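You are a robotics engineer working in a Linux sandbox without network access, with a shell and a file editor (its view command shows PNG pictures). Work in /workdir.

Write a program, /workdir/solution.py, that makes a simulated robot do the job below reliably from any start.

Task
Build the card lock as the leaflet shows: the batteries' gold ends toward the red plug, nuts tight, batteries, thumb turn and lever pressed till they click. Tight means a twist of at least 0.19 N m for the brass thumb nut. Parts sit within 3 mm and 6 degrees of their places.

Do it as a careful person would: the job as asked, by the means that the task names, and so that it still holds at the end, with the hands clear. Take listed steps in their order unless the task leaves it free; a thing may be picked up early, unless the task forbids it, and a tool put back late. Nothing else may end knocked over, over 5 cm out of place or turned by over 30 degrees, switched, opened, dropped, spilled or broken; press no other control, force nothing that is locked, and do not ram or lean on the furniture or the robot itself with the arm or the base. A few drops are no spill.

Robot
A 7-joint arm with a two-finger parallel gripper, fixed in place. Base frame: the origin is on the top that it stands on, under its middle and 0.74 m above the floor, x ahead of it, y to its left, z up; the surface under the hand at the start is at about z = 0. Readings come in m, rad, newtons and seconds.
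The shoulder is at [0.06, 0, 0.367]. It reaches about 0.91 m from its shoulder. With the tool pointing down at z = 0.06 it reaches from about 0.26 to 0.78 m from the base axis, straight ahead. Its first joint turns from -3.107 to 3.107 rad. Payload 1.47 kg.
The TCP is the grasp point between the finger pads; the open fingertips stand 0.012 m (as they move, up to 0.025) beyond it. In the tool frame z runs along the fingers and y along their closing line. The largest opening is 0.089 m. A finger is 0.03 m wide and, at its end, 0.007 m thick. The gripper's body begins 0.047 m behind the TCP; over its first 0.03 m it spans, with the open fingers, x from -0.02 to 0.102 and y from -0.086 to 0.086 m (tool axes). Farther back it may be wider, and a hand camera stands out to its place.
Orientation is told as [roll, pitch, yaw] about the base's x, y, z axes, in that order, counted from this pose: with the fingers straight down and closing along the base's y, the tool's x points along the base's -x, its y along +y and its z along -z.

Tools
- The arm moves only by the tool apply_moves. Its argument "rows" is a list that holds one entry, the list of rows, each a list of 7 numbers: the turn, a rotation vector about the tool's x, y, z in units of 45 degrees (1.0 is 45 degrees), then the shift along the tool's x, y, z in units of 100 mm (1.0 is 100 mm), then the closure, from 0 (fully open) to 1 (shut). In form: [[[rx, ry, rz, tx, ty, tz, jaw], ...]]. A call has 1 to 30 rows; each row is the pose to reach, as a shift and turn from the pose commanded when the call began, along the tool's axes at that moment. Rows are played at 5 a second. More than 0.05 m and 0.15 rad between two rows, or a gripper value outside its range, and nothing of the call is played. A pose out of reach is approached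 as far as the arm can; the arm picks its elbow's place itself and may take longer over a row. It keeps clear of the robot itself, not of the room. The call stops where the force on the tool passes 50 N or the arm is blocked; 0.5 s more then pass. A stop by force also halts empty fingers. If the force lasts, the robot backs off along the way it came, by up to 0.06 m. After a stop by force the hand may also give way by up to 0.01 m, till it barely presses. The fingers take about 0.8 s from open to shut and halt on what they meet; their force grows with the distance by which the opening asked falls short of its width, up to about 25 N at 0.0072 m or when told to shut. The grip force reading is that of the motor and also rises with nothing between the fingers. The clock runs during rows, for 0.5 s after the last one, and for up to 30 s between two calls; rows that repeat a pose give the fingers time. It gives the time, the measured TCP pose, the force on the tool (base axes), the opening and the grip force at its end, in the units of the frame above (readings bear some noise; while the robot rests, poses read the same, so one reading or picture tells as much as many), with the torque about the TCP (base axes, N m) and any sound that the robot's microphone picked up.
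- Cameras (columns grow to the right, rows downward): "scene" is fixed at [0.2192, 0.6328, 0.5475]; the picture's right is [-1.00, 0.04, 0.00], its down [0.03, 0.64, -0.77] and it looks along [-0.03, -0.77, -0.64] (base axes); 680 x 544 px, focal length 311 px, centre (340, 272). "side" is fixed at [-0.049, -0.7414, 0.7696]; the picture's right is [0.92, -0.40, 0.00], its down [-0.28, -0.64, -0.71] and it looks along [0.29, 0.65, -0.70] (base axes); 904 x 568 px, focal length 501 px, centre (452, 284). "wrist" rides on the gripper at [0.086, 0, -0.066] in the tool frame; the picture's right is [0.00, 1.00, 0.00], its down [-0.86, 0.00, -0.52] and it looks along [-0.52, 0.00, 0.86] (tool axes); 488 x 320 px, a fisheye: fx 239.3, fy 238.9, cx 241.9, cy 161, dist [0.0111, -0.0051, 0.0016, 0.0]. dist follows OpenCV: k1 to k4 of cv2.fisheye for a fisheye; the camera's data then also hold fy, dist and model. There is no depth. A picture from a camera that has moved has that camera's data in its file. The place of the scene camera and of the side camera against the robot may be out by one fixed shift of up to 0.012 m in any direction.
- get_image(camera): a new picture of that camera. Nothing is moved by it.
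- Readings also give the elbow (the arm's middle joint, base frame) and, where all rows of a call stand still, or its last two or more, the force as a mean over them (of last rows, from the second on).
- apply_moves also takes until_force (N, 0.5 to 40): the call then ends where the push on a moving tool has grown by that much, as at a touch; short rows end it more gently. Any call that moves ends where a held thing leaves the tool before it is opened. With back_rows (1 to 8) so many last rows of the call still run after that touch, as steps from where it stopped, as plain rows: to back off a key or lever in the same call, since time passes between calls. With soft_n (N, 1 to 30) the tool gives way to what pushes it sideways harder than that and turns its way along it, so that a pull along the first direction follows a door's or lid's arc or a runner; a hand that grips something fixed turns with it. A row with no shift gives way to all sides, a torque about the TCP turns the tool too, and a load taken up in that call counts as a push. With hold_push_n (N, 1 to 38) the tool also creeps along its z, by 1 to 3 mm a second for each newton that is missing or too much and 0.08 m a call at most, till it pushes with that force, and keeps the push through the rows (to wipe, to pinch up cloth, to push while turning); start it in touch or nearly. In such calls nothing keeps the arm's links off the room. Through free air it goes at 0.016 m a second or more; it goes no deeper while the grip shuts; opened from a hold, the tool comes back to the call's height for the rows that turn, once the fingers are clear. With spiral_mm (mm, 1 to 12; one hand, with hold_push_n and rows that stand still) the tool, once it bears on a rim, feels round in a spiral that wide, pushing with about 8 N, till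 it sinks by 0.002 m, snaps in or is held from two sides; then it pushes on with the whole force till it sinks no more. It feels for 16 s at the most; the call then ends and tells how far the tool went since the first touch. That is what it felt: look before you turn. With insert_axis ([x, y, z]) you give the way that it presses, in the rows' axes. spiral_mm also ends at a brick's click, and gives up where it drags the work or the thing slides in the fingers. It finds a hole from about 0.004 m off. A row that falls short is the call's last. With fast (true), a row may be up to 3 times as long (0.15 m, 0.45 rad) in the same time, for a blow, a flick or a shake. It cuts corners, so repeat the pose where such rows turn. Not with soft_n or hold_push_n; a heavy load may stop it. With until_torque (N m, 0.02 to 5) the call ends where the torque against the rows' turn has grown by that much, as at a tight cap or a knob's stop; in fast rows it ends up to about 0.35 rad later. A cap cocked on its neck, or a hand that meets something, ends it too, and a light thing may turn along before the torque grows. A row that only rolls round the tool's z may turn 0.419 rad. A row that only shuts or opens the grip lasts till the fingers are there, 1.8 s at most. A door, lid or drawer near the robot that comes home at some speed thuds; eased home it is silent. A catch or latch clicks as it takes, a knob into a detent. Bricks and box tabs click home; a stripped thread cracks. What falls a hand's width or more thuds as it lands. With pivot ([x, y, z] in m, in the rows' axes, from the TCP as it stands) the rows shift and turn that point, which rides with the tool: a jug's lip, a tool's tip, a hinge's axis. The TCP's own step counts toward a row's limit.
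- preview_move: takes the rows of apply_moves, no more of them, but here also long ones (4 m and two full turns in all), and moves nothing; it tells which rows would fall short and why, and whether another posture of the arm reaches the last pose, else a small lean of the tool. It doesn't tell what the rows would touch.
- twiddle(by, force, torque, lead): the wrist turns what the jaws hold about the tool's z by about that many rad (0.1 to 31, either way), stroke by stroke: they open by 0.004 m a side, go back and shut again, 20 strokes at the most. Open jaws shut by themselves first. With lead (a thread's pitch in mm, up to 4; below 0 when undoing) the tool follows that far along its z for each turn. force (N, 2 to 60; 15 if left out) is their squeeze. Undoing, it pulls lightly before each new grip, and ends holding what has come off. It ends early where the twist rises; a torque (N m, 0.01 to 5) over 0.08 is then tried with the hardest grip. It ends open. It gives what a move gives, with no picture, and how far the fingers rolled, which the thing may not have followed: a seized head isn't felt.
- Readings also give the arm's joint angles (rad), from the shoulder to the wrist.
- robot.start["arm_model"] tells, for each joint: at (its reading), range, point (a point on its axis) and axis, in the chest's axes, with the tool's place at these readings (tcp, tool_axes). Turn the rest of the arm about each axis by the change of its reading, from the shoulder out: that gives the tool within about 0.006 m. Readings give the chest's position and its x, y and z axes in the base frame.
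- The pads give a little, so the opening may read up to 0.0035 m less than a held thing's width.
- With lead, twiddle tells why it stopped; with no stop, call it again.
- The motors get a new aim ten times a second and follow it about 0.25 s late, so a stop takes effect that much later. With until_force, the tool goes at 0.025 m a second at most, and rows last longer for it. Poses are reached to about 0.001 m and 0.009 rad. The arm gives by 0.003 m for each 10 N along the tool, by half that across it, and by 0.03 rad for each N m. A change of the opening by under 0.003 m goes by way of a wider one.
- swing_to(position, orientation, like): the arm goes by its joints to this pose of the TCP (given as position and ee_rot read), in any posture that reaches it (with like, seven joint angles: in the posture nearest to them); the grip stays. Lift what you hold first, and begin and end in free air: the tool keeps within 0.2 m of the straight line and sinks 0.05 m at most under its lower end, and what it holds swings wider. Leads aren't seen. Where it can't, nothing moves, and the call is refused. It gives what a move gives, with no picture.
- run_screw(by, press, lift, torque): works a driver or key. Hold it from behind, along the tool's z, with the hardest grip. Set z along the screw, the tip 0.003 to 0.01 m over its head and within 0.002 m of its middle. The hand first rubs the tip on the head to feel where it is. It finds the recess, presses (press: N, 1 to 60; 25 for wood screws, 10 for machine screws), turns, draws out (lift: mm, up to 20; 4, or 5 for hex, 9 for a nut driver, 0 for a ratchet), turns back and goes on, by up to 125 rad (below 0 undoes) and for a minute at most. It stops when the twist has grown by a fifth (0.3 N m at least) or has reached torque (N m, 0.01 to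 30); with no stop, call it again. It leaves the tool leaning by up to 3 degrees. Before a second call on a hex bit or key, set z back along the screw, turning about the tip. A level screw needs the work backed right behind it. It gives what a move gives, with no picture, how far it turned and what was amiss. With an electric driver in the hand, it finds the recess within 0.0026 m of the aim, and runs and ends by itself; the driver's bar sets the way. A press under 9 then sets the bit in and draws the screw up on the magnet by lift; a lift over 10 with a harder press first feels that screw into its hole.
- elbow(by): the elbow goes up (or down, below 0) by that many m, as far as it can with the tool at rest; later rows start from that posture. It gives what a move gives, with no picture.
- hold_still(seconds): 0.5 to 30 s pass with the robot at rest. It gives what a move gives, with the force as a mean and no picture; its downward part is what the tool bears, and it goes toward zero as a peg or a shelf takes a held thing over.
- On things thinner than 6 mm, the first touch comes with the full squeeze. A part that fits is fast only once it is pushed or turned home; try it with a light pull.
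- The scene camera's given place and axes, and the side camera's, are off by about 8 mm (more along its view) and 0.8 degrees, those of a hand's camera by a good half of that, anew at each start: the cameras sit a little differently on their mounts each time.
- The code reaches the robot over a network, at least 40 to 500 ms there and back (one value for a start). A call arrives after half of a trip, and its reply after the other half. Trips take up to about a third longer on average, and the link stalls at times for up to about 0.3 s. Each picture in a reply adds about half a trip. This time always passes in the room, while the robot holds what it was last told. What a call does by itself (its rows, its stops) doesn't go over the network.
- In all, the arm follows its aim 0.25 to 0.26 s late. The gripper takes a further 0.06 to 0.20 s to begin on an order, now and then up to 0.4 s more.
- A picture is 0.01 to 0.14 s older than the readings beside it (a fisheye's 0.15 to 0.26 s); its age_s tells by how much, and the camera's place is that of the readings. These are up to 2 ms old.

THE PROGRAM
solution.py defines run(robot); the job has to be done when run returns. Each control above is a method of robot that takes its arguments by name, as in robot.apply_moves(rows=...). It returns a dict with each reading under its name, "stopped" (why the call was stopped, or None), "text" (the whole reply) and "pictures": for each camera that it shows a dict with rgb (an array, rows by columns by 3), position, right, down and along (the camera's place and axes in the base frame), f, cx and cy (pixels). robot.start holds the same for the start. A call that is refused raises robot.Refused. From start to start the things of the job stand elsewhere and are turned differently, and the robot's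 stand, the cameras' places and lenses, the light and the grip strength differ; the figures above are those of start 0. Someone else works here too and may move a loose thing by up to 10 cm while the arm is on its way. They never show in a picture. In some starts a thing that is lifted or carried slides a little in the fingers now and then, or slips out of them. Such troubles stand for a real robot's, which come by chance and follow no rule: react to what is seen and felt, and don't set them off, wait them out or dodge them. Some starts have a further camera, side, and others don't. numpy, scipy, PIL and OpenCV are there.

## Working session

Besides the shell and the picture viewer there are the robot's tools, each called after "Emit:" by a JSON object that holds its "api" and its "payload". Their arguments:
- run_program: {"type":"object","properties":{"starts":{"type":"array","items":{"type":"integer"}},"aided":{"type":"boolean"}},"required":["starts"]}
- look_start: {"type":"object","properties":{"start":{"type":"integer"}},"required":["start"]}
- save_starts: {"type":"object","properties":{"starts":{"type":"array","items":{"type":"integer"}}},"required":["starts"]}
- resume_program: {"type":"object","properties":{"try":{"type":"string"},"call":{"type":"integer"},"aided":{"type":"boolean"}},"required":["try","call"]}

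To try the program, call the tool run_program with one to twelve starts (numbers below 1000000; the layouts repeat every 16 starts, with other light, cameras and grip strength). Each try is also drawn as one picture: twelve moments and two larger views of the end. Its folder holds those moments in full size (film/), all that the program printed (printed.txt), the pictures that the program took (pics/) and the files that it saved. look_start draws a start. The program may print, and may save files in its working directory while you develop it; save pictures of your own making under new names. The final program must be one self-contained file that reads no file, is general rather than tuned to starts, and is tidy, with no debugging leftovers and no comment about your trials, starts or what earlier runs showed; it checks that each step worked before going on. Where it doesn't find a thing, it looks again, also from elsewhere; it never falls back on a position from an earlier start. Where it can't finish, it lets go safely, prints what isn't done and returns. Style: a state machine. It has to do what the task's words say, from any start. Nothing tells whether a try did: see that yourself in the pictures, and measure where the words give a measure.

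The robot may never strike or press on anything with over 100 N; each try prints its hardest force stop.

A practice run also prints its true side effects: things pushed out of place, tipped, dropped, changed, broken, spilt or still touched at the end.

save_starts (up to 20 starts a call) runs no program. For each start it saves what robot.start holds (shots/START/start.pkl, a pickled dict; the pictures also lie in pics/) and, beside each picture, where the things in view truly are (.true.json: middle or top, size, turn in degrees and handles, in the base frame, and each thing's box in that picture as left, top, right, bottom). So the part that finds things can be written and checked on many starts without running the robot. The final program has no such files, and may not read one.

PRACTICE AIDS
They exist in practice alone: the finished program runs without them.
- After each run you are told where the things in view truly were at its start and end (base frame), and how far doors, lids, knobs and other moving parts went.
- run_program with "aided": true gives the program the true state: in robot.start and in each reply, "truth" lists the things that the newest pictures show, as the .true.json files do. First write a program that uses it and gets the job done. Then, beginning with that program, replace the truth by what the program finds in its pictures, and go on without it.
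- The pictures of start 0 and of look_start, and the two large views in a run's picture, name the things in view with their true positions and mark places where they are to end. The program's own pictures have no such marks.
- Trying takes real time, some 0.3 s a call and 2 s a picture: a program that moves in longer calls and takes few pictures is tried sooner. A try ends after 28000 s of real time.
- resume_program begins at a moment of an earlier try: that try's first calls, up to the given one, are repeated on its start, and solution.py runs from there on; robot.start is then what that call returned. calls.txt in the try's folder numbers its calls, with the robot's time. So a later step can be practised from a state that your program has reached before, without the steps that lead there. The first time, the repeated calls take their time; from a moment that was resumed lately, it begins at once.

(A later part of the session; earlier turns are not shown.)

```bash
cd /workdir && cat dev/p0_head.py dev/p1_shapes.py dev/p1_parts.py
```

```text
"""Builds the card lock: a state machine that finds, fetches, fits and checks each part in the leaflet's order."""
import itertools
import re
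from collections import namedtuple
from functools import cached_property

import cv2
import numpy as np
from scipy import ndimage
from scipy.sparse.csgraph import dijkstra
from scipy.spatial.transform import Rotation

MM = 1e-3
PI = np.pi
UP = np.array([0.0, 0.0, 1.0])


# ---------------------------------------------------------------- poses (4 x 4 matrices)

def pose(shift=(0, 0, 0), turn=(0, 0, 0)):
    """The pose with this origin and this rotation vector."""
    T = np.eye(4)
    T[:3, :3] = cv2.Rodrigues(np.array(turn, float))[0]
    T[:3, 3] = shift
    return T


def flat(x, y, z=0.0, yaw=0.0):
    return pose((x, y, z), (0, 0, yaw))


def inverse(T):
    out = np.eye(4)
    out[:3, :3] = T[:3, :3].T
    out[:3, 3] = -T[:3, :3].T @ T[:3, 3]
    return out


def carry(T, points):
    return np.asarray(points) @ T[:3, :3].T + T[:3, 3]


def shifted(T, by):
    out = T.copy()
    out[:3, 3] += by
    return out


def turn_of(T):
    return Rotation.from_matrix(T[:3, :3]).as_rotvec()


def yaw_of(T):
    return np.arctan2(T[1, 0], T[0, 0])


def wrap(angle, period=2 * PI):
    return (angle + period / 2) % period - period / 2


def norm(vectors):
    return np.linalg.norm(vectors, axis=-1)


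FINGERS_DOWN = np.diag([-1.0, 1.0, -1.0, 1.0])


def tool_pose(reading):
    T = np.eye(4)
    T[:3, :3] = Rotation.from_euler("xyz", reading["ee_rot"]).as_matrix()
    T[:3, 3] = reading["position"]
    return T @ FINGERS_DOWN


def angles_of(T):
    return Rotation.from_matrix((T @ FINGERS_DOWN)[:3, :3]).as_euler("xyz")


# ---------------------------------------------------------------- shapes

CUBE = np.array(list(itertools.product((-1, 0, 1), repeat=3)))


class Solid:
    """A box, or a cylinder about its own z. `edges` names those that show in a picture: top, sides, bottom."""

    def __init__(self, T, half, is_round=False, paint=None, edges=""):
        self.T, self.back, self.half = T, inverse(T), np.array(half, float)
        self.is_round, self.paint, self.edges = is_round, paint, edges

    def placed(self, T):
        return Solid(T @ self.T, self.half, self.is_round, self.paint, self.edges)

    def distance(self, points):
        """Signed distances from its surface."""
        p = abs(carry(self.back, points))
        if self.is_round:
            d = np.stack([norm(p[..., :2]), p[..., 2]], -1) - self.half[1:]
        else:
            d = p - self.half
        return norm(np.maximum(d, 0)) + np.minimum(d.max(-1), 0)

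    def entry(self, eye, points, shrink=0.0):
        """How far along the way from the eye to each point (1 at the point) it is entered; inf where it is missed."""
        half = self.half - shrink
        start = carry(self.back, eye)
        way = carry(self.back, points) - start + 1e-12
        a, b = (-half - start) / way, (half - start) / way
        near, far = np.minimum(a, b).max(-1), np.maximum(a, b).min(-1)
        if self.is_round:
            square = (way[..., :2] ** 2).sum(-1)
            middle = -(way[..., :2] @ start[:2]) / square
            reach = middle ** 2 - (start[:2] @ start[:2] - half[0] ** 2) / square
            root = np.sqrt(np.maximum(reach, 0))
            near, far = np.maximum(near, middle - root), np.minimum(far, middle + root)
        return np.where((near < far) & (far > 0) & (half.min() > 0), near, np.inf)

    def outline(self, eye, spacing):
        """Points on the edges named, as seen from the eye, and the edges' directions there."""
        hx, hy, hz = self.half
        ex, ey, _ = carry(self.back, eye)

        def spread(half):
            count = int(np.clip(2 * half / spacing, 1, 40))
            return ((np.arange(count) + 1) / (count + 1) * 2 - 1) * half

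        rows = []
        for z in [hz] * ("t" in self.edges) + [-hz] * ("b" in self.edges):
            if self.is_round:
                angles = np.linspace(0, 2 * PI, max(8, int(2 * PI * hx / spacing)), endpoint=False)
                rows += [(hx * c, hx * s, z, -s, c, 0) for c, s in zip(np.cos(angles), np.sin(angles))]
            else:
                rows += [(x, y, z, 1, 0, 0) for y in (-hy, hy) for x in spread(hx)]
                rows += [(x, y, z, 0, 1, 0) for x in (-hx, hx) for y in spread(hy)]
        if "s" in self.edges:
            if self.is_round:
                angles = np.arctan2(ey, ex) + np.array([-1, 1]) * np.arccos(min(1, hx / np.hypot(ex, ey)))
                corners = zip(hx * np.cos(angles), hx * np.sin(angles))
            else:
                corners = [(i * hx, j * hy) for i in (-1, 1) for j in (-1, 1) if (i * ex > hx) != (j * ey > hy)]
            rows += [(x, y, z, 0, 0, 1) for x, y in corners for z in spread(hz)]
        rows = np.array(rows).reshape(-1, 6)
        return carry(self.T, rows[:, :3]), rows[:, 3:] @ self.T[:3, :3].T


def box(x, y, length, width, bottom, top, paint=None, edges=""):
    """An upright box; this and the next two take millimetres."""
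    half = np.array([length, width, top - bottom]) * MM / 2
    return Solid(flat(x * MM, y * MM, (bottom + top) * MM / 2), half, False, paint, edges)


def drum(x, y, diameter, bottom, top, paint=None, edges=""):
    half = np.array([diameter, diameter, top - bottom]) * MM / 2
    return Solid(flat(x * MM, y * MM, (bottom + top) * MM / 2), half, True, paint, edges)


def rod(begin, end, diameter, paint=None, edges=""):
    begin, end = np.array(begin) * MM, np.array(end) * MM
    length = norm(end - begin)
    turn = np.cross(UP, end - begin)
    T = pose((begin + end) / 2, turn / norm(turn) * np.arccos((end - begin)[2] / length))
    return Solid(T, (diameter * MM / 2, diameter * MM / 2, length / 2), True, paint, edges)


def placed(solids, T):
    return [solid.placed(T) for solid in solids]


def clearance(balls, solids):
    """The least gap between the solids and each set of balls (rows of x, y, z, radius)."""
    gap = np.full(balls.shape[:-2], 1.0)
    low, high = balls.reshape(-1, 4).min(0), balls.reshape(-1, 4).max(0)
    for solid in solids:
        outside = np.maximum(low[:3] - solid.T[:3, 3], solid.T[:3, 3] - high[:3]).clip(0)
        if norm(outside) < norm(solid.half) + high[3] + 0.05:
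            gap = np.minimum(gap, (solid.distance(balls[..., :3]) - balls[..., 3]).min(-1))
    return gap


def hidden(points, eye, solids, shrink=0.3 * MM, depth=1.0):
    """Whether a solid lies on the way from the eye to each point, or on `depth` times that way."""
    covered = np.zeros(points.shape[:-1], bool)
    ways = (points - eye) / norm(points - eye)[..., None]
    for solid in solids:
        centre, size = solid.T[:3, 3] - eye, norm(solid.half - shrink)
        near = ways @ centre > np.sqrt(centre @ centre - size ** 2) if norm(centre) > size else ~covered
        if near.any():
            covered[near] |= solid.entry(eye, points[near], shrink) < depth
    return covered


# ---------------------------------------------------------------- the things of the job
# Each kind is drawn in its own frame, in mm, with z = 0 at its underside. Once fitted, a part's axes are the lock's:
# x runs from the battery end to the hub end, y to the side that the lever points to.

# Where the fingers take a part. At yaw 0 they close along its y; tips is their height and gap their room on each side.
# A grip that isn't exact only serves to bring the part to a better place; skew is how far askew it may be taken for that.
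Grip = namedtuple("Grip", "x y yaw width tips gap cost skew exact", defaults=(6, 0.0, 0.0, True))


class Kind:
    """A sort of thing: what it looks like, the room it takes, how often its shape repeats in a turn, its grips.
    Its twins are the other poses in which it has much the same colours."""

    def __init__(self, name, looks, hull, repeats=1, grips=(), count=1, twins=()):
        self.name, self.looks, self.hull, self.repeats, self.grips, self.count = name, looks, hull, repeats, grips, count
        self.twins = [np.eye(4), *twins]
        self.corners = np.vstack([carry(solid.T, CUBE * solid.half) for solid in looks])
        self.radius, self.height = norm(self.corners[:, :2]).max(), self.corners[:, 2].max()
        self.is_round = looks[0].is_round and repeats > 2


class Thing:
    """Something in the room; grade tells how good the best view of it was, trust how well it matched there."""

    def __init__(self, kind, T, grade=np.inf, trust=1.0):
        self.kind, self.T, self.grade, self.trust = kind, T, grade, trust
        self.area, self.visits = 0.0, 0

    @property
    def is_sure(self):
        return self.trust > 1.3 and self.grade > 2.2

    def looks(self):
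        return placed(self.kind.looks, self.T)

    def hull(self):
        return placed(self.kind.hull, self.T)


def pair(size):
    return (-size, size)


def all_round(width, tips):
    return [Grip(0, 0, yaw, width, tips) for yaw in np.arange(12) * PI / 12]


STANDOFFS = ((-3, -17), (-3, 17), (19, 17))
BASE = Kind(
    "lock base",
    [box(0, 0, 360, 100, 0, 45, "wood"), box(0, 0, 312.5, 60.8, 45, 47.5, "plate", "t"),
     drum(100, 0, 22.1, 47, 58.4, "hub", "t"), box(100, 0, 8.1, 8.1, 58.4, 58.4, "dark", "t"), box(50, 0, 7, 4, 47, 86)]
    + [drum(x, 0, 9.6, 47, 70.5) for x in pair(143)] + [drum(x, 0, 5.8, 70.5, 89) for x in pair(143)],
    [box(0, 0, 360, 100, 0, 45), box(0, 0, 410, 30, 0, 6), box(0, 0, 312, 60, 45, 47), drum(100, 0, 22, 47, 58),
     box(50, 0, 7, 4, 47, 86), box(50, 0, 33, 27, 47, 52)]
    + [drum(x, 0, 9.6, 47, 70.5) for x in pair(143)] + [drum(x, 0, 5.8, 70.5, 89) for x in pair(143)]
    + [drum(x, y, 3, 47, 59) for x, y in STANDOFFS] + [drum(x, 0, 4, 47, 56) for x in (-116, -60)])
LEAFLET_SLOPE = np.arctan2(265, 193)
LEAFLET = Kind(
    "leaflet", [Solid(pose(turn=(LEAFLET_SLOPE, 0, 0)) @ flat(0, 0.164, -0.001), (0.21, 0.164, 0.001), False, "paper")],
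    [Solid(pose(turn=(LEAFLET_SLOPE, 0, 0)) @ flat(0, 0.164, -0.004), (0.222, 0.167, 0.008)),
     box(0, 130, 440, 220, 0, 25), box(0, 175, 440, 140, 0, 140)])
TRAY = Kind(
    "tray", [box(0, 0, 134, 71, 0, 4, "pine", "t")],
    [box(0, 0, 134, 71, 0, 4)] + [box(x, y, 7, 3, 4, 7) for x in pair(22.5) + pair(59) for y in pair(13.7) + pair(31)], 2)
BLOCK = Kind(
    "spindle's block",
    [box(0, 0, 35.7, 35.7, 0, 18, "pine", "ts"), box(0, 0, 8, 8, 18, 50)],
    [box(0, 0, 36, 36, 0, 19), box(0, 0, 8, 8, 0, 50)], 4)
MOTOR = Kind(
    "motor unit",
    [box(0, 0, 25.8, 41.6, 0, 18, "white", "ts"), drum(0, 0, 9, 18, 18, "dark", "t")]
    + [drum(0, y, 10, 18, 18.7, "steel", "t") for y in pair(13.5)],
    [box(0, 0, 26, 42, 0, 18.5)], 2, [Grip(0, 0, 0, 41.6, 5, skew=0.25), Grip(0, 0, PI / 2, 26, 7.5, 6, 0.2, 0.4)])
SPINDLE = Kind(
    "spindle", [box(0, 0, 8, 8, 0, 44, "steel", "s"), box(0, 0, 5, 5, 44, 46, "steel")], [box(0, 0, 8, 8, 0, 46)], 4,
    [Grip(0, 0, yaw, 8, 24, 10) for yaw in (0, PI / 2)])
CAM = Kind(
    "cam", [drum(0, 0, 31.8, 0, 11, "brass", "ts"), box(0, 0, 8.6, 8.6, 11, 11, "dark", "t")],
    [drum(0, 0, 32, 0, 11)], 4, all_round(31.8, 2.5), twins=[flat(0, 0, 0, k * PI / 12) for k in range(1, 6)])
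BOARD = Kind(
    "reader board",
    [box(0, 0, 34, 46.4, 0, 1.4, "green", "t"), box(0, 0, 16, 18, 1.6, 14, "steel", "t"),
     box(10, -17, 10, 8, 1.6, 7, "white", "t")] + [drum(x - 8, y, 4.5, 1.6, 1.6, None, "t") for x, y in STANDOFFS],
    [box(0, 0, 34, 46, 0, 2), box(0, 0, 16, 18, 0, 14), box(10, -17, 10, 8, 0, 7)], 1,
    [Grip(0, 0, PI / 2, 16, 8.5), Grip(0, 0, 0, 18, 8.5, 6, 0.1)])
HOLDER = Kind(
    "battery holder",
    [box(0, 0, 111.4, 52.3, 0, 2.8, "black", "t"), box(49.8, 0, 5.8, 8.2, 3, 15.6, "red", "t")]
    + [box(x, 0, 2, 52.3, 3, 17, "black", "t") for x in pair(54.7)]
    + [box(x, y, 5.5, 3, 3, 12, "black") for x in (-45, -9, 9, 45) for y in (-24, -6, 6, 24)],
    [box(0, 0, 112, 52, 0, 3), box(0, 0, 23.5, 52, 0, 13)] + [box(x, 0, 14, 52, 0, 16.6) for x in pair(49)], 1,
    [Grip(0, 0, 0, 52, 1.5), Grip(0, 0, PI / 2, 23.5, 4.5, 5, 0.3, exact=False)])
BATTERY = Kind(
    "battery", [rod((-24.7, 0, 7), (9.7, 0, 7), 13.6, "blue", "sbt"), rod((9.7, 0, 7), (23.4, 0, 7), 13.6, "brass", "st")],
    [rod((-25, 0, 7), (25, 0, 7), 14)], 1,
    [Grip(0, 0, 0, 14, 4.5, skew=0.7), Grip(0, 0, 0, 14, 4.5, 3, 0.5, 0.4)]
    + [Grip(x, 0, 0, 14, 3, 3, 0.6, 0.3, False) for x in pair(20)], 4)
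COVER = Kind(
    "cover",
    [box(0, 0, 312, 60, 0, 27, "grey", "t"), box(-60, 0, 89, 43.5, 27, 27, "label", "t"),
     drum(50, 0, 8.6, 27, 27, "dark", "t"), drum(100, 0, 12.5, 27, 27, "dark", "t")]
    + [drum(x, 0, 6.2, 27, 27, "dark", "t") for x in pair(143)],
    [box(0, 0, 312, 60, 0, 27)], 1, [Grip(x, 0, 0, 60, 9, 5, abs(x) / 40) for x in (0, -15, 15)])
NUT = Kind(
    "nut", [drum(0, 0, 24.6, 0, 13.6, "brass", "ts"), drum(0, 0, 5.8, 13.6, 13.6, "dark", "t")],
    [drum(0, 0, 24.5, 0, 14)], 24, all_round(24.5, 3), 2)
THUMB_TURN = Kind(
    "thumb turn", [drum(0, 0, 21.7, 0, 15.5, "steel", "ts"), box(0, 0, 9.4, 30, 15.5, 27, "steel", "t")],
    [drum(0, 0, 22, 0, 15.5), box(0, 0, 9, 32, 15.5, 28.5)], 2, [Grip(0, 0, PI / 2, 9, 16.5, 8)])
LEVER = Kind(
    "lever",
    [drum(0, 0, 24, 0, 38, "steel", "s"), drum(0, 0, 21, 38, 39.7, "steel", "t"),
     rod((0, 12, 30), (0, 100, 30), 15.8, "steel", "s"), drum(0, 105, 15, 0, 33, "steel")],
    [drum(0, 0, 24, 0, 40), rod((0, 0, 30), (0, 113, 30), 16), drum(0, 105, 16, 0, 32)], 1,
    [Grip(0, y, PI / 2, 16, 21, 8, abs(y - 40) / 40) for y in (40, 32, 55)], twins=[flat(0, 0.101, 0, PI), flat(0, 0.004), flat(0, -0.004)])

# The leaflet's steps: a part, its seat on the lock, how far above the seat it first meets the lock (rise) and comes to
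# rest (rest), and how it is made fast from there.
Step = namedtuple("Step", "kind seat rise rest fastening", defaults=(0.0, None))
STEPS = ([Step(MOTOR, flat(0.05, 0, 0.047), 0.039), Step(SPINDLE, flat(0.1, 0, 0.047), 0.011),
          Step(CAM, flat(0.1, 0, 0.058), 0.035), Step(BOARD, flat(0.008, 0, 0.052), 0.008),
          Step(HOLDER, flat(-0.074, 0, 0.047), 0.009)]
         + [Step(BATTERY, flat(-0.074 + x, y, 0.0507), 0.0135, 0.0047, "click") for x in pair(0.027) for y in pair(0.015)]
         + [Step(COVER, flat(0, 0, 0.047), 0.046)]
         + [Step(NUT, flat(x, 0, 0.074), 0.0155, 0.0065, "thread") for x in pair(0.143)]
         + [Step(THUMB_TURN, flat(0.05, 0, 0.074), 0.014, 0.001, "click"),
            Step(LEVER, flat(0.1, 0, 0.074), 0.019, 0.001, "click")])
```

```bash
cd /workdir && cat dev/p3_kin.py dev/p2_view.py dev/p2_fit.py
```

```text
# ---------------------------------------------------------------- the robot's body

SHOULDER = np.array([0.06, 0.0, 0.367])
UPPER_ARM = np.array([0.0525, 0.0, 0.293])
FOREARM = np.array([-0.0775, 0.0, 0.3425])
WRIST_TO_TCP = np.array([-0.076, 0.0, 0.247])
JOINT_LOW = np.array([-2.9, -1.5, -2.9, 0.6, -2.98, -1.2, -2.95])
JOINT_HIGH = np.array([2.9, 1.9, 2.9, 3.1, 2.98, 2.0, 2.95])
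WIDEST = 0.0887
STAND = [box(0, 43, 277, 347, 68, 102), drum(0, 0, 226, 0, 70), drum(60, 0, 130, 100, 114),
         drum(60, 0, 104, 100, 270), drum(60, 0, 140, 270, 430), drum(-90, 170, 90, 100, 1500)]


def about(axis, angles):
    """Rotation matrices about the y (1) or the z axis (2)."""
    c, s = np.cos(angles), np.sin(angles)
    R = np.zeros(np.shape(angles) + (3, 3))
    i, j = (axis + 1) % 3, (axis + 2) % 3
    R[..., axis, axis], R[..., i, i], R[..., j, j], R[..., j, i], R[..., i, j] = 1, c, c, s, -s
    return R


def links(q):
    """For rows of joint angles: the elbow, the wrist, the forearm's axes and the tool's pose."""
    upper = about(2, q[:, 0]) @ about(1, q[:, 1]) @ about(2, q[:, 2])
    fore = upper @ about(1, q[:, 3])
    hand = fore @ about(2, q[:, 4]) @ about(1, q[:, 5])
    elbow = SHOULDER + upper @ UPPER_ARM
    wrist = elbow + fore @ FOREARM
    T = np.tile(np.eye(4), (len(q), 1, 1))
    T[:, :3, :3], T[:, :3, 3] = hand @ about(2, q[:, 6] + PI), wrist + hand @ WRIST_TO_TCP
    return elbow, wrist, fore, T


def postures(T):
    """The joint angles that give this tool pose, one row for each of many places of the elbow."""
    def axes(a, b):
        return np.stack([a, b, np.cross(a, b)], -1)

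    def unit(vectors):
        return vectors / (norm(vectors)[:, None] + 1e-12)

    q7 = np.tile(np.linspace(JOINT_LOW[6], JOINT_HIGH[6], 170), 2)
    side = np.repeat([1.0, -1.0], len(q7) // 2)
    hand = T[:3, :3] @ about(2, -q7 - PI)
    reach = T[:3, 3] - hand @ WRIST_TO_TCP - SHOULDER
    bend = (norm(reach) ** 2 - UPPER_ARM @ UPPER_ARM - FOREARM @ FOREARM) / (2 * norm(UPPER_ARM) * norm(FOREARM))
    q4 = np.arccos(bend.clip(-1, 1)) + np.arctan2(*UPPER_ARM[::2]) - np.arctan2(*FOREARM[::2])
    own_line, own_forearm = unit(UPPER_ARM + about(1, q4) @ FOREARM), about(1, q4)[:, :, 2]
    along = (own_line * own_forearm).sum(1)
    own_aside = own_forearm - along[:, None] * own_line
    line, hinge = unit(reach), hand[:, :, 1]
    slant = (line * hinge).sum(1)
    square = hinge - slant[:, None] * line
    swivel = -along * slant / (norm(own_aside) * norm(square) + 1e-12)
    aside = (swivel[:, None] * unit(square)
             + (side * np.sqrt(1 - swivel.clip(-1, 1) ** 2))[:, None] * np.cross(line, unit(square)))
    upper = axes(line, aside) @ axes(own_line, unit(own_aside)).transpose(0, 2, 1)
    wrist = (upper @ about(1, q4)).transpose(0, 2, 1) @ hand
    q = np.stack([np.arctan2(upper[:, 1, 2], upper[:, 0, 2]), np.arccos(upper[:, 2, 2].clip(-1, 1)),
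                  np.arctan2(upper[:, 2, 1], -upper[:, 2, 0]), q4, np.arctan2(-wrist[:, 0, 1], wrist[:, 1, 1]),
                  np.arctan2(-wrist[:, 2, 0], wrist[:, 2, 2]), q7], 1)[(abs(bend) < 1) & (abs(swivel) < 1)]
    mirrored = q.copy()
    mirrored[:, [0, 2]], mirrored[:, 1] = wrap(q[:, [0, 2]] + PI), -q[:, 1]
    q = np.vstack([q, mirrored])
    return q[((q >= JOINT_LOW) & (q <= JOINT_HIGH)).all(1)]


def strain(q):
    """How far postures are from the plain one, with the elbow up and the joints clear of their ends."""
    room = np.minimum(q - JOINT_LOW, JOINT_HIGH - q)
    return 0.6 * abs(q[:, 2]) + 0.4 * abs(q[:, 4]) + (1 - room / [.3, .3, .3, .1, .3, .3, .4]).clip(0).sum(1) * 0.5


def fingertip(width):
    """How far the fingertips stand beyond the TCP at this opening."""
    return np.sqrt(0.055 ** 2 - (width / 2 - 0.0089) ** 2) - 0.030


def finger_balls(width):
    """The fingers as balls, in the tool's frame."""
    pad, tip = width / 2 / MM, fingertip(width) / MM
    rows = [(x, pad + 3.5, tip - back, 3.5) for x in (-13, -6.5, 0, 6.5, 13) for back in (3.5, 12)]
    rows += [(x, pad + 6, tip - back, 6) for x in (-10, 0, 10) for back in (22, 32)]
    rows += [(x, pad + out, tip - back, size) for x in (-7, 7) for out, back, size in ((10, 46, 10), (26, 61, 16))]
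    rows += [(0, (pad + 26 + 35) / 2, (tip - 61 - 91) / 2, 21)]
    return np.vstack([rows, np.array(rows) * [1, -1, 1, 1]]) * MM


BODY_BALLS = np.array([(0, 20, -70, 20), (0, -20, -70, 20), (0, 18, -107, 36), (0, -18, -107, 36), (0, 0, -140, 45),
                       (0, 0, -180, 45), (0, 0, -225, 50), (-48, 0, -120, 25), (-48, 0, -145, 25), (93, 0, -79, 25),
                       (65, 0, -108, 15), (0, 46, -145, 38), (0, -46, -145, 38)]) * MM


def hand_balls(width):
    return np.vstack([finger_balls(width), BODY_BALLS])


def balls_at(T, balls):
    """The balls carried by one pose or by a stack of them."""
    centres = balls[:, :3] @ np.swapaxes(T[..., :3, :3], -1, -2) + T[..., None, :3, 3]
    return np.concatenate([centres, np.broadcast_to(balls[:, 3:], centres.shape[:-1] + (1,))], -1)


def arm_balls(q):
    """The forearm and the wrist as balls, for rows of joint angles."""
    elbow, wrist, fore, _ = links(q)
    centres = np.stack([elbow, wrist - 0.24 * fore[:, :, 2], wrist - 0.16 * fore[:, :, 2],
                        wrist - 0.08 * fore[:, :, 2], wrist], 1)
    sizes = np.broadcast_to(np.array([0.07, 0.05, 0.05, 0.055, 0.06])[:, None], (len(q), 5, 1))
    return np.concatenate([centres, sizes], -1)


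class Space:
    """The postures and the ways that are open to the arm among some solids; the hand and its load are given as balls.
    Shunned postures are those that the robot has refused or failed to work from."""

    TRAVEL = np.array([1, 1.5, 0.7, 1.5, 0.4, 0.5, 0.2])
    MARGIN = 0.022

    def __init__(self, balls, solids, shunned):
        self.balls, self.solids, self.shunned = balls, solids, np.reshape(shunned, (-1, 7))

    def gaps(self, q):
        """For rows of joint angles: the least gap to the robot's own body, and that to the solids."""
        moving = np.concatenate([balls_at(links(q)[3], self.balls), arm_balls(q)], 1)
        housing = SHOULDER + 0.05 * about(2, q[:, 0])[:, :, 1]
        own = (norm(moving[..., :3] - housing[:, None]) - moving[..., 3]).min(1) - 0.06
        return np.minimum(own, clearance(moving, STAND)), clearance(moving, self.solids)

    def is_shunned(self, q):
        return (abs(q[:, None] - self.shunned).max(-1) < 0.2).any(1)

    def posture(self, T, near=None, pull=3.0, margin=0.004):
        """The easiest clear posture for this pose, drawn toward a given one, and its cost."""
        q = postures(T)
        q = q[~self.is_shunned(q)]
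        costs = strain(q) + (0 if near is None else pull * norm(q - near))
        order = np.argsort(costs)
        for batch in (order[:6], order[6::3]):
            if len(batch):
                own, _ = Space(self.balls, [], []).gaps(q[batch])
                good = (own > margin) & (clearance(arm_balls(q[batch]), self.solids) > 0.015)
                if good.any():
                    return q[batch[good.argmax()]], costs[batch[good.argmax()]]
        return None, np.inf

    def is_clear(self, a, b):
        """Whether the straight way in joint space keeps clear; close to its ends it may be as tight as they are."""
        count = int(norm((b - a) * [1, 1, 0.7, 0.8, 0.4, 0.5, 0.3]) / 0.03) + 3
        q = a + np.linspace(0, 1, count)[:, None] * (b - a)
        if (links(q)[3][:, 2, 2] > -0.35).any() or (self.is_shunned(q) & (abs(q - a).max(1) > 0.3)).any():
            return False
        eased = 0.002 * np.arange(count)
        return all((gap > np.minimum(wanted, np.minimum(gap[0] + eased, gap[-1] + eased[::-1]) - 0.004)).all()
                   for gap, wanted in zip(self.gaps(q), (0.015, self.MARGIN)))

    def stations(self, start, goal):
        """Postures above the two ends and between them, and a few in the open."""
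        wishes = []
        for q, T in zip((start, goal), links(np.array([start, goal]))[3]):
            out = (T[:3, 3] - SHOULDER) * [1, 1, 0]
            wishes += [(shifted(T, rise * UP + out * (radius / norm(out) - 1)), q) for rise in (0, 0.04, 0.09, 0.16, 0.26)
                       for radius in {norm(out), np.clip(norm(out), 0.25, 0.55), 0.33}]
        for q in (start + share * (goal - start) for share in (0.25, 0.5, 0.75)):
            T = links(q[None])[3][0]
            wishes += [(shifted(T, (height - T[2, 3]) * UP), q) for height in (0.16, 0.25, 0.35)]
        for azimuth, height, roll in itertools.product((-1.0, 0.0, 1.0), (0.2, 0.33), (-2, 0, 2)):
            wishes.append((flat(0.06, 0, height, azimuth) @ flat(0.33, 0, 0, PI + roll) @ FINGERS_DOWN, None))
        found = [self.posture(T, q, margin=0.02)[0] for T, q in wishes]
        return np.reshape([q for q in found if q is not None], (-1, 7))

    def scatter(self, start, goal, rng):
        """Random postures round the straight way, most of them near its ends."""
        shares = rng.uniform(-0.5, 1.5, (400, 1)).clip(0, 1)
        q = start + shares * (goal - start) + rng.normal(size=(400, 7)) * rng.uniform(0.05, 0.4, (400, 1))
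        return q[((q > JOINT_LOW) & (q < JOINT_HIGH)).all(1)]

    def route(self, start, goal):
        """Postures that lead from start to goal on clear straight ways, or None."""
        if self.is_clear(start, goal):
            return [goal]
        nodes, verdicts, rng = np.array([start, goal]), {}, np.random.default_rng(0)
        for attempt in range(4):
            more = self.scatter(start, goal, rng) if attempt else self.stations(start, goal)
            own, other = self.gaps(more)
            nodes = np.vstack([nodes, more[(own > 0.02) & (other > self.MARGIN) & ~self.is_shunned(more)][:60]])
            lengths = norm((nodes[:, None] - nodes) * self.TRAVEL) + 0.25
            for (i, j), clear in verdicts.items():
                lengths[i, j] = lengths[j, i] = lengths[i, j] if clear else np.inf
            for _ in range(250):
                total, before = dijkstra(lengths, indices=1, return_predecessors=True)
                if not np.isfinite(total[0]):
                    break
                path = [0]
                while path[-1] != 1:
                    path.append(before[path[-1]])
                for i, j in zip(path, path[1:]):
                    verdicts[i, j] = verdicts.get((i, j)) or self.is_clear(nodes[i], nodes[j])
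                    if not verdicts[i, j]:
                        lengths[i, j] = lengths[j, i] = np.inf
                        break
                else:
                    return list(nodes[path[1:]])
        return None


# ---------------------------------------------------------------- the hand camera

class Camera:
    """The fisheye on the hand. Its place on the tool is refined on the lock base."""

    def __init__(self, reading):
        picture = reading["pictures"]["wrist"]
        place = np.eye(4)
        axes = np.array([picture["right"], picture["down"], picture["along"]]).T
        place[:3, :3], place[:3, 3] = Rotation.from_matrix(axes).as_matrix(), picture["position"]
        self.mount = inverse(tool_pose(reading)) @ place
        self.focal = np.array([picture["f"], picture["fy"]])
        self.centre = np.array([picture["cx"], picture["cy"]]) - 0.5
        self.dist = np.append(np.array(picture["dist"])[::-1], 1)
        self.size = np.array(picture["rgb"].shape[1::-1])
        pixels = np.stack(np.meshgrid(*map(np.arange, self.size)), -1)
        offsets = (pixels - self.centre) / self.focal
        angle = norm(offsets)
        for _ in range(4):
            angle = norm(offsets) / np.polyval(self.dist, angle ** 2)
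        self.rays = np.dstack([offsets * (np.sin(angle) / (norm(offsets) + 1e-9))[..., None], np.cos(angle)])
        self.table_tone = None
        self.field = (angle < 1.0) & (pixels > 2).all(-1) & (pixels < self.size - [3, 24]).all(-1)

    def project(self, points):
        """Pixels of points that are given in the camera's frame."""
        aside = norm(points[..., :2]) + 1e-12
        angle = np.arctan2(aside, points[..., 2])
        scale = angle * np.polyval(self.dist, np.minimum(angle, 1.4) ** 2) / aside
        return points[..., :2] * scale[..., None] * self.focal + self.centre

    def free_field(self, width):
        """The pixels that show the room and not the fingers."""
        pad, tip = width / 2 / MM, fingertip(width) / MM
        mask = self.field.astype(np.uint8)
        for side in (-1, 1):
            for half, inner, outer, front, back in ((16.5, 0, 8, 0, 20), (16.5, 0, 13, 14, 45), (20, -8, 42, 42, 70)):
                corners = itertools.product(pair(half), side * (pad + np.array([inner - 0.5, outer])),
                                            (tip - front + 0.5, tip - back))
                pixels = self.project(carry(inverse(self.mount), np.array(list(corners)) * MM))
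                cv2.fillConvexPoly(mask, cv2.convexHull(pixels.round().astype(np.int32)), 0)
        return cv2.erode(mask, np.ones((5, 5), np.uint8)) > 0


def sample(image, pixels, method=cv2.INTER_LINEAR):
    """The image's values at these pixels, interpolated."""
    shape = pixels.shape[:-1]
    count = int(np.prod(shape))
    grid = np.zeros((count // 4096 + 1, 4096 if count > 4096 else max(count, 1), 2), np.float32)
    grid.reshape(-1, 2)[:count] = pixels.reshape(-1, 2)
    values = cv2.remap(image, grid, None, method, borderMode=cv2.BORDER_REPLICATE)
    return values.reshape((-1,) + image.shape[2:])[:count].reshape(shape + image.shape[2:])


class View:
    """One picture of the hand camera, with the pose of the tool."""

    def __init__(self, camera, rgb, tool, width):
        self.camera, self.rgb, self.tool = camera, rgb, tool
        self.free = camera.free_field(width)
        self.soft = cv2.GaussianBlur(np.sqrt(rgb.astype(np.float32)), (0, 0), 0.6)
        logs = np.log(cv2.GaussianBlur(rgb.astype(np.float32), (0, 0), 0.8) + 6)
        self.tones = np.dstack([logs[..., 0] - logs[..., 1], logs[..., 2] - logs[..., 1], logs[..., 1]])

    @cached_property
    def colours(self):
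        return colours_of(self.tones - self.camera.table_tone, self.free, self.rgb)

    @property
    def place(self):
        return self.tool @ self.camera.mount

    @property
    def eye(self):
        return self.place[:3, 3]

    def project(self, points):
        return self.camera.project(carry(inverse(self.place), points))

    def shows(self, pixels):
        column, row = np.moveaxis(np.clip(pixels.round(), 0, self.camera.size - 1).astype(int), -1, 0)
        return self.free[row, column]

    def ground(self, height):
        """Where each pixel's ray meets the level plane at this height."""
        rays = self.camera.rays @ self.place[:3, :3].T
        return self.eye + rays * ((height - self.eye[2]) / np.minimum(rays[..., 2:], -0.02))


# ---------------------------------------------------------------- fitting a shape to the edges in pictures

ON_TABLE = (0.01, 0.01, 0, 0, 0, 0.3)  # how far a pose may be off: three shifts and three turns in its own frame
Fit = namedtuple("Fit", "T match count spread")  # match is the share of its `count` edge points that the pictures show


def edge_offsets(view, pixels, normals, reach):
    """How far along its normal the picture's edge lies from each pixel, and how plainly it shows (0 to 1)."""
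    steps = np.arange(-reach - 1, reach + 1.01, 0.5)
    grid = (pixels[:, None, None] + steps[:, None, None] * normals[:, None, None]
            + np.array([[-1], [0], [1]]) * (normals[:, None, None, ::-1] * [1, -1]))
    profile = sample(view.soft, grid, cv2.INTER_CUBIC).mean(2)
    slope = norm(profile[:, 2:] - profile[:, :-2])
    inner = slope[:, 1:-1]
    peaks = inner * (inner >= slope[:, 2:]) * (inner > slope[:, :-2]) * np.exp(-(steps[2:-2] / reach) ** 2)
    rows, best = np.arange(len(pixels)), peaks.argmax(1)
    before, top, after = (slope[rows, best + k] for k in range(3))
    between = 0.25 * ((before - after) / np.minimum(before - 2 * top + after, -1e-6)).clip(-2, 2)
    return steps[2:-2][best] + between, np.clip(top / 0.6, 0, 1) * (peaks.max(1) > 0.1)


def seen_edges(looks, T, view, others):
    """The shape's edge points that the view shows (in the shape's frame), their pixels and the normals there."""
    eye = carry(inverse(T), view.eye)
    outlines = [solid.outline(eye, 2.5 * norm(eye - solid.T[:3, 3]) / view.camera.focal[0]) for solid in looks]
    points, ways = (np.vstack(column) for column in zip(*outlines))
    pixels = view.project(carry(T, points))
    along = view.project(carry(T, points + ways * MM)) - pixels
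    keep = view.shows(pixels) & (norm(along) > 0.2) & ~hidden(points, eye, looks)
    keep &= ~hidden(carry(T, points), view.eye, others)
    return points[keep], pixels[keep], along[keep, ::-1] * [1, -1] / norm(along[keep])[:, None]


def refine(looks, T, views, slack=ON_TABLE, reaches=(4, 3, 2, 2, 1.5), others=(), mount_slack=(0,) * 6):
    """Fits the pose, and with mount_slack the camera's place on the hand too, to the edges in the views."""
    camera, slack = views[0].camera, np.r_[slack, mount_slack]
    free, moved = np.flatnonzero(slack), np.zeros(12)
    first, mount = T, camera.mount
    for reach in reaches:
        slopes, offsets, plain = [], [], []
        for view in views:
            points, pixels, normals = seen_edges(looks, T, view, others)
            if len(points):
                nudged = [view.camera.project(carry(inverse(view.place @ pose(d[6:9], d[9:])) @ T @ pose(d[:3], d[3:6]),
                                                    points)) for d in np.eye(12)[free] * 1e-5]
                slopes.append(((np.array(nudged) - pixels) * normals).sum(-1).T * 1e5 * slack[free])
                offset, shown = edge_offsets(view, pixels, normals, reach)
                offsets.append(offset)
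                plain.append(shown)
        if not slopes:
            return Fit(T, 0.0, 0, slack[:6])
        slopes, offsets, plain = np.vstack(slopes), np.concatenate(offsets), np.concatenate(plain)
        misses = offsets
        for _ in range(5):
            weights = plain / (1 + (misses / (reach / 4)) ** 2) / (reach / 4) ** 2
            covariance = np.linalg.inv((slopes.T * weights) @ slopes + np.eye(len(free)))
            step = covariance @ (slopes.T @ (weights * offsets) - moved[free] / slack[free])
            misses = offsets - slopes @ step
        moved[free] += step * slack[free]
        T, camera.mount = first @ pose(moved[:3], moved[3:6]), mount @ pose(moved[6:9], moved[9:])
    spread = np.zeros(12)
    spread[free] = np.sqrt(covariance.diagonal()) * slack[free]
    return Fit(T, float(np.mean(np.minimum(plain * 2.5, 1) / (1 + (misses / 0.75) ** 4))), len(misses), spread[:6])
```

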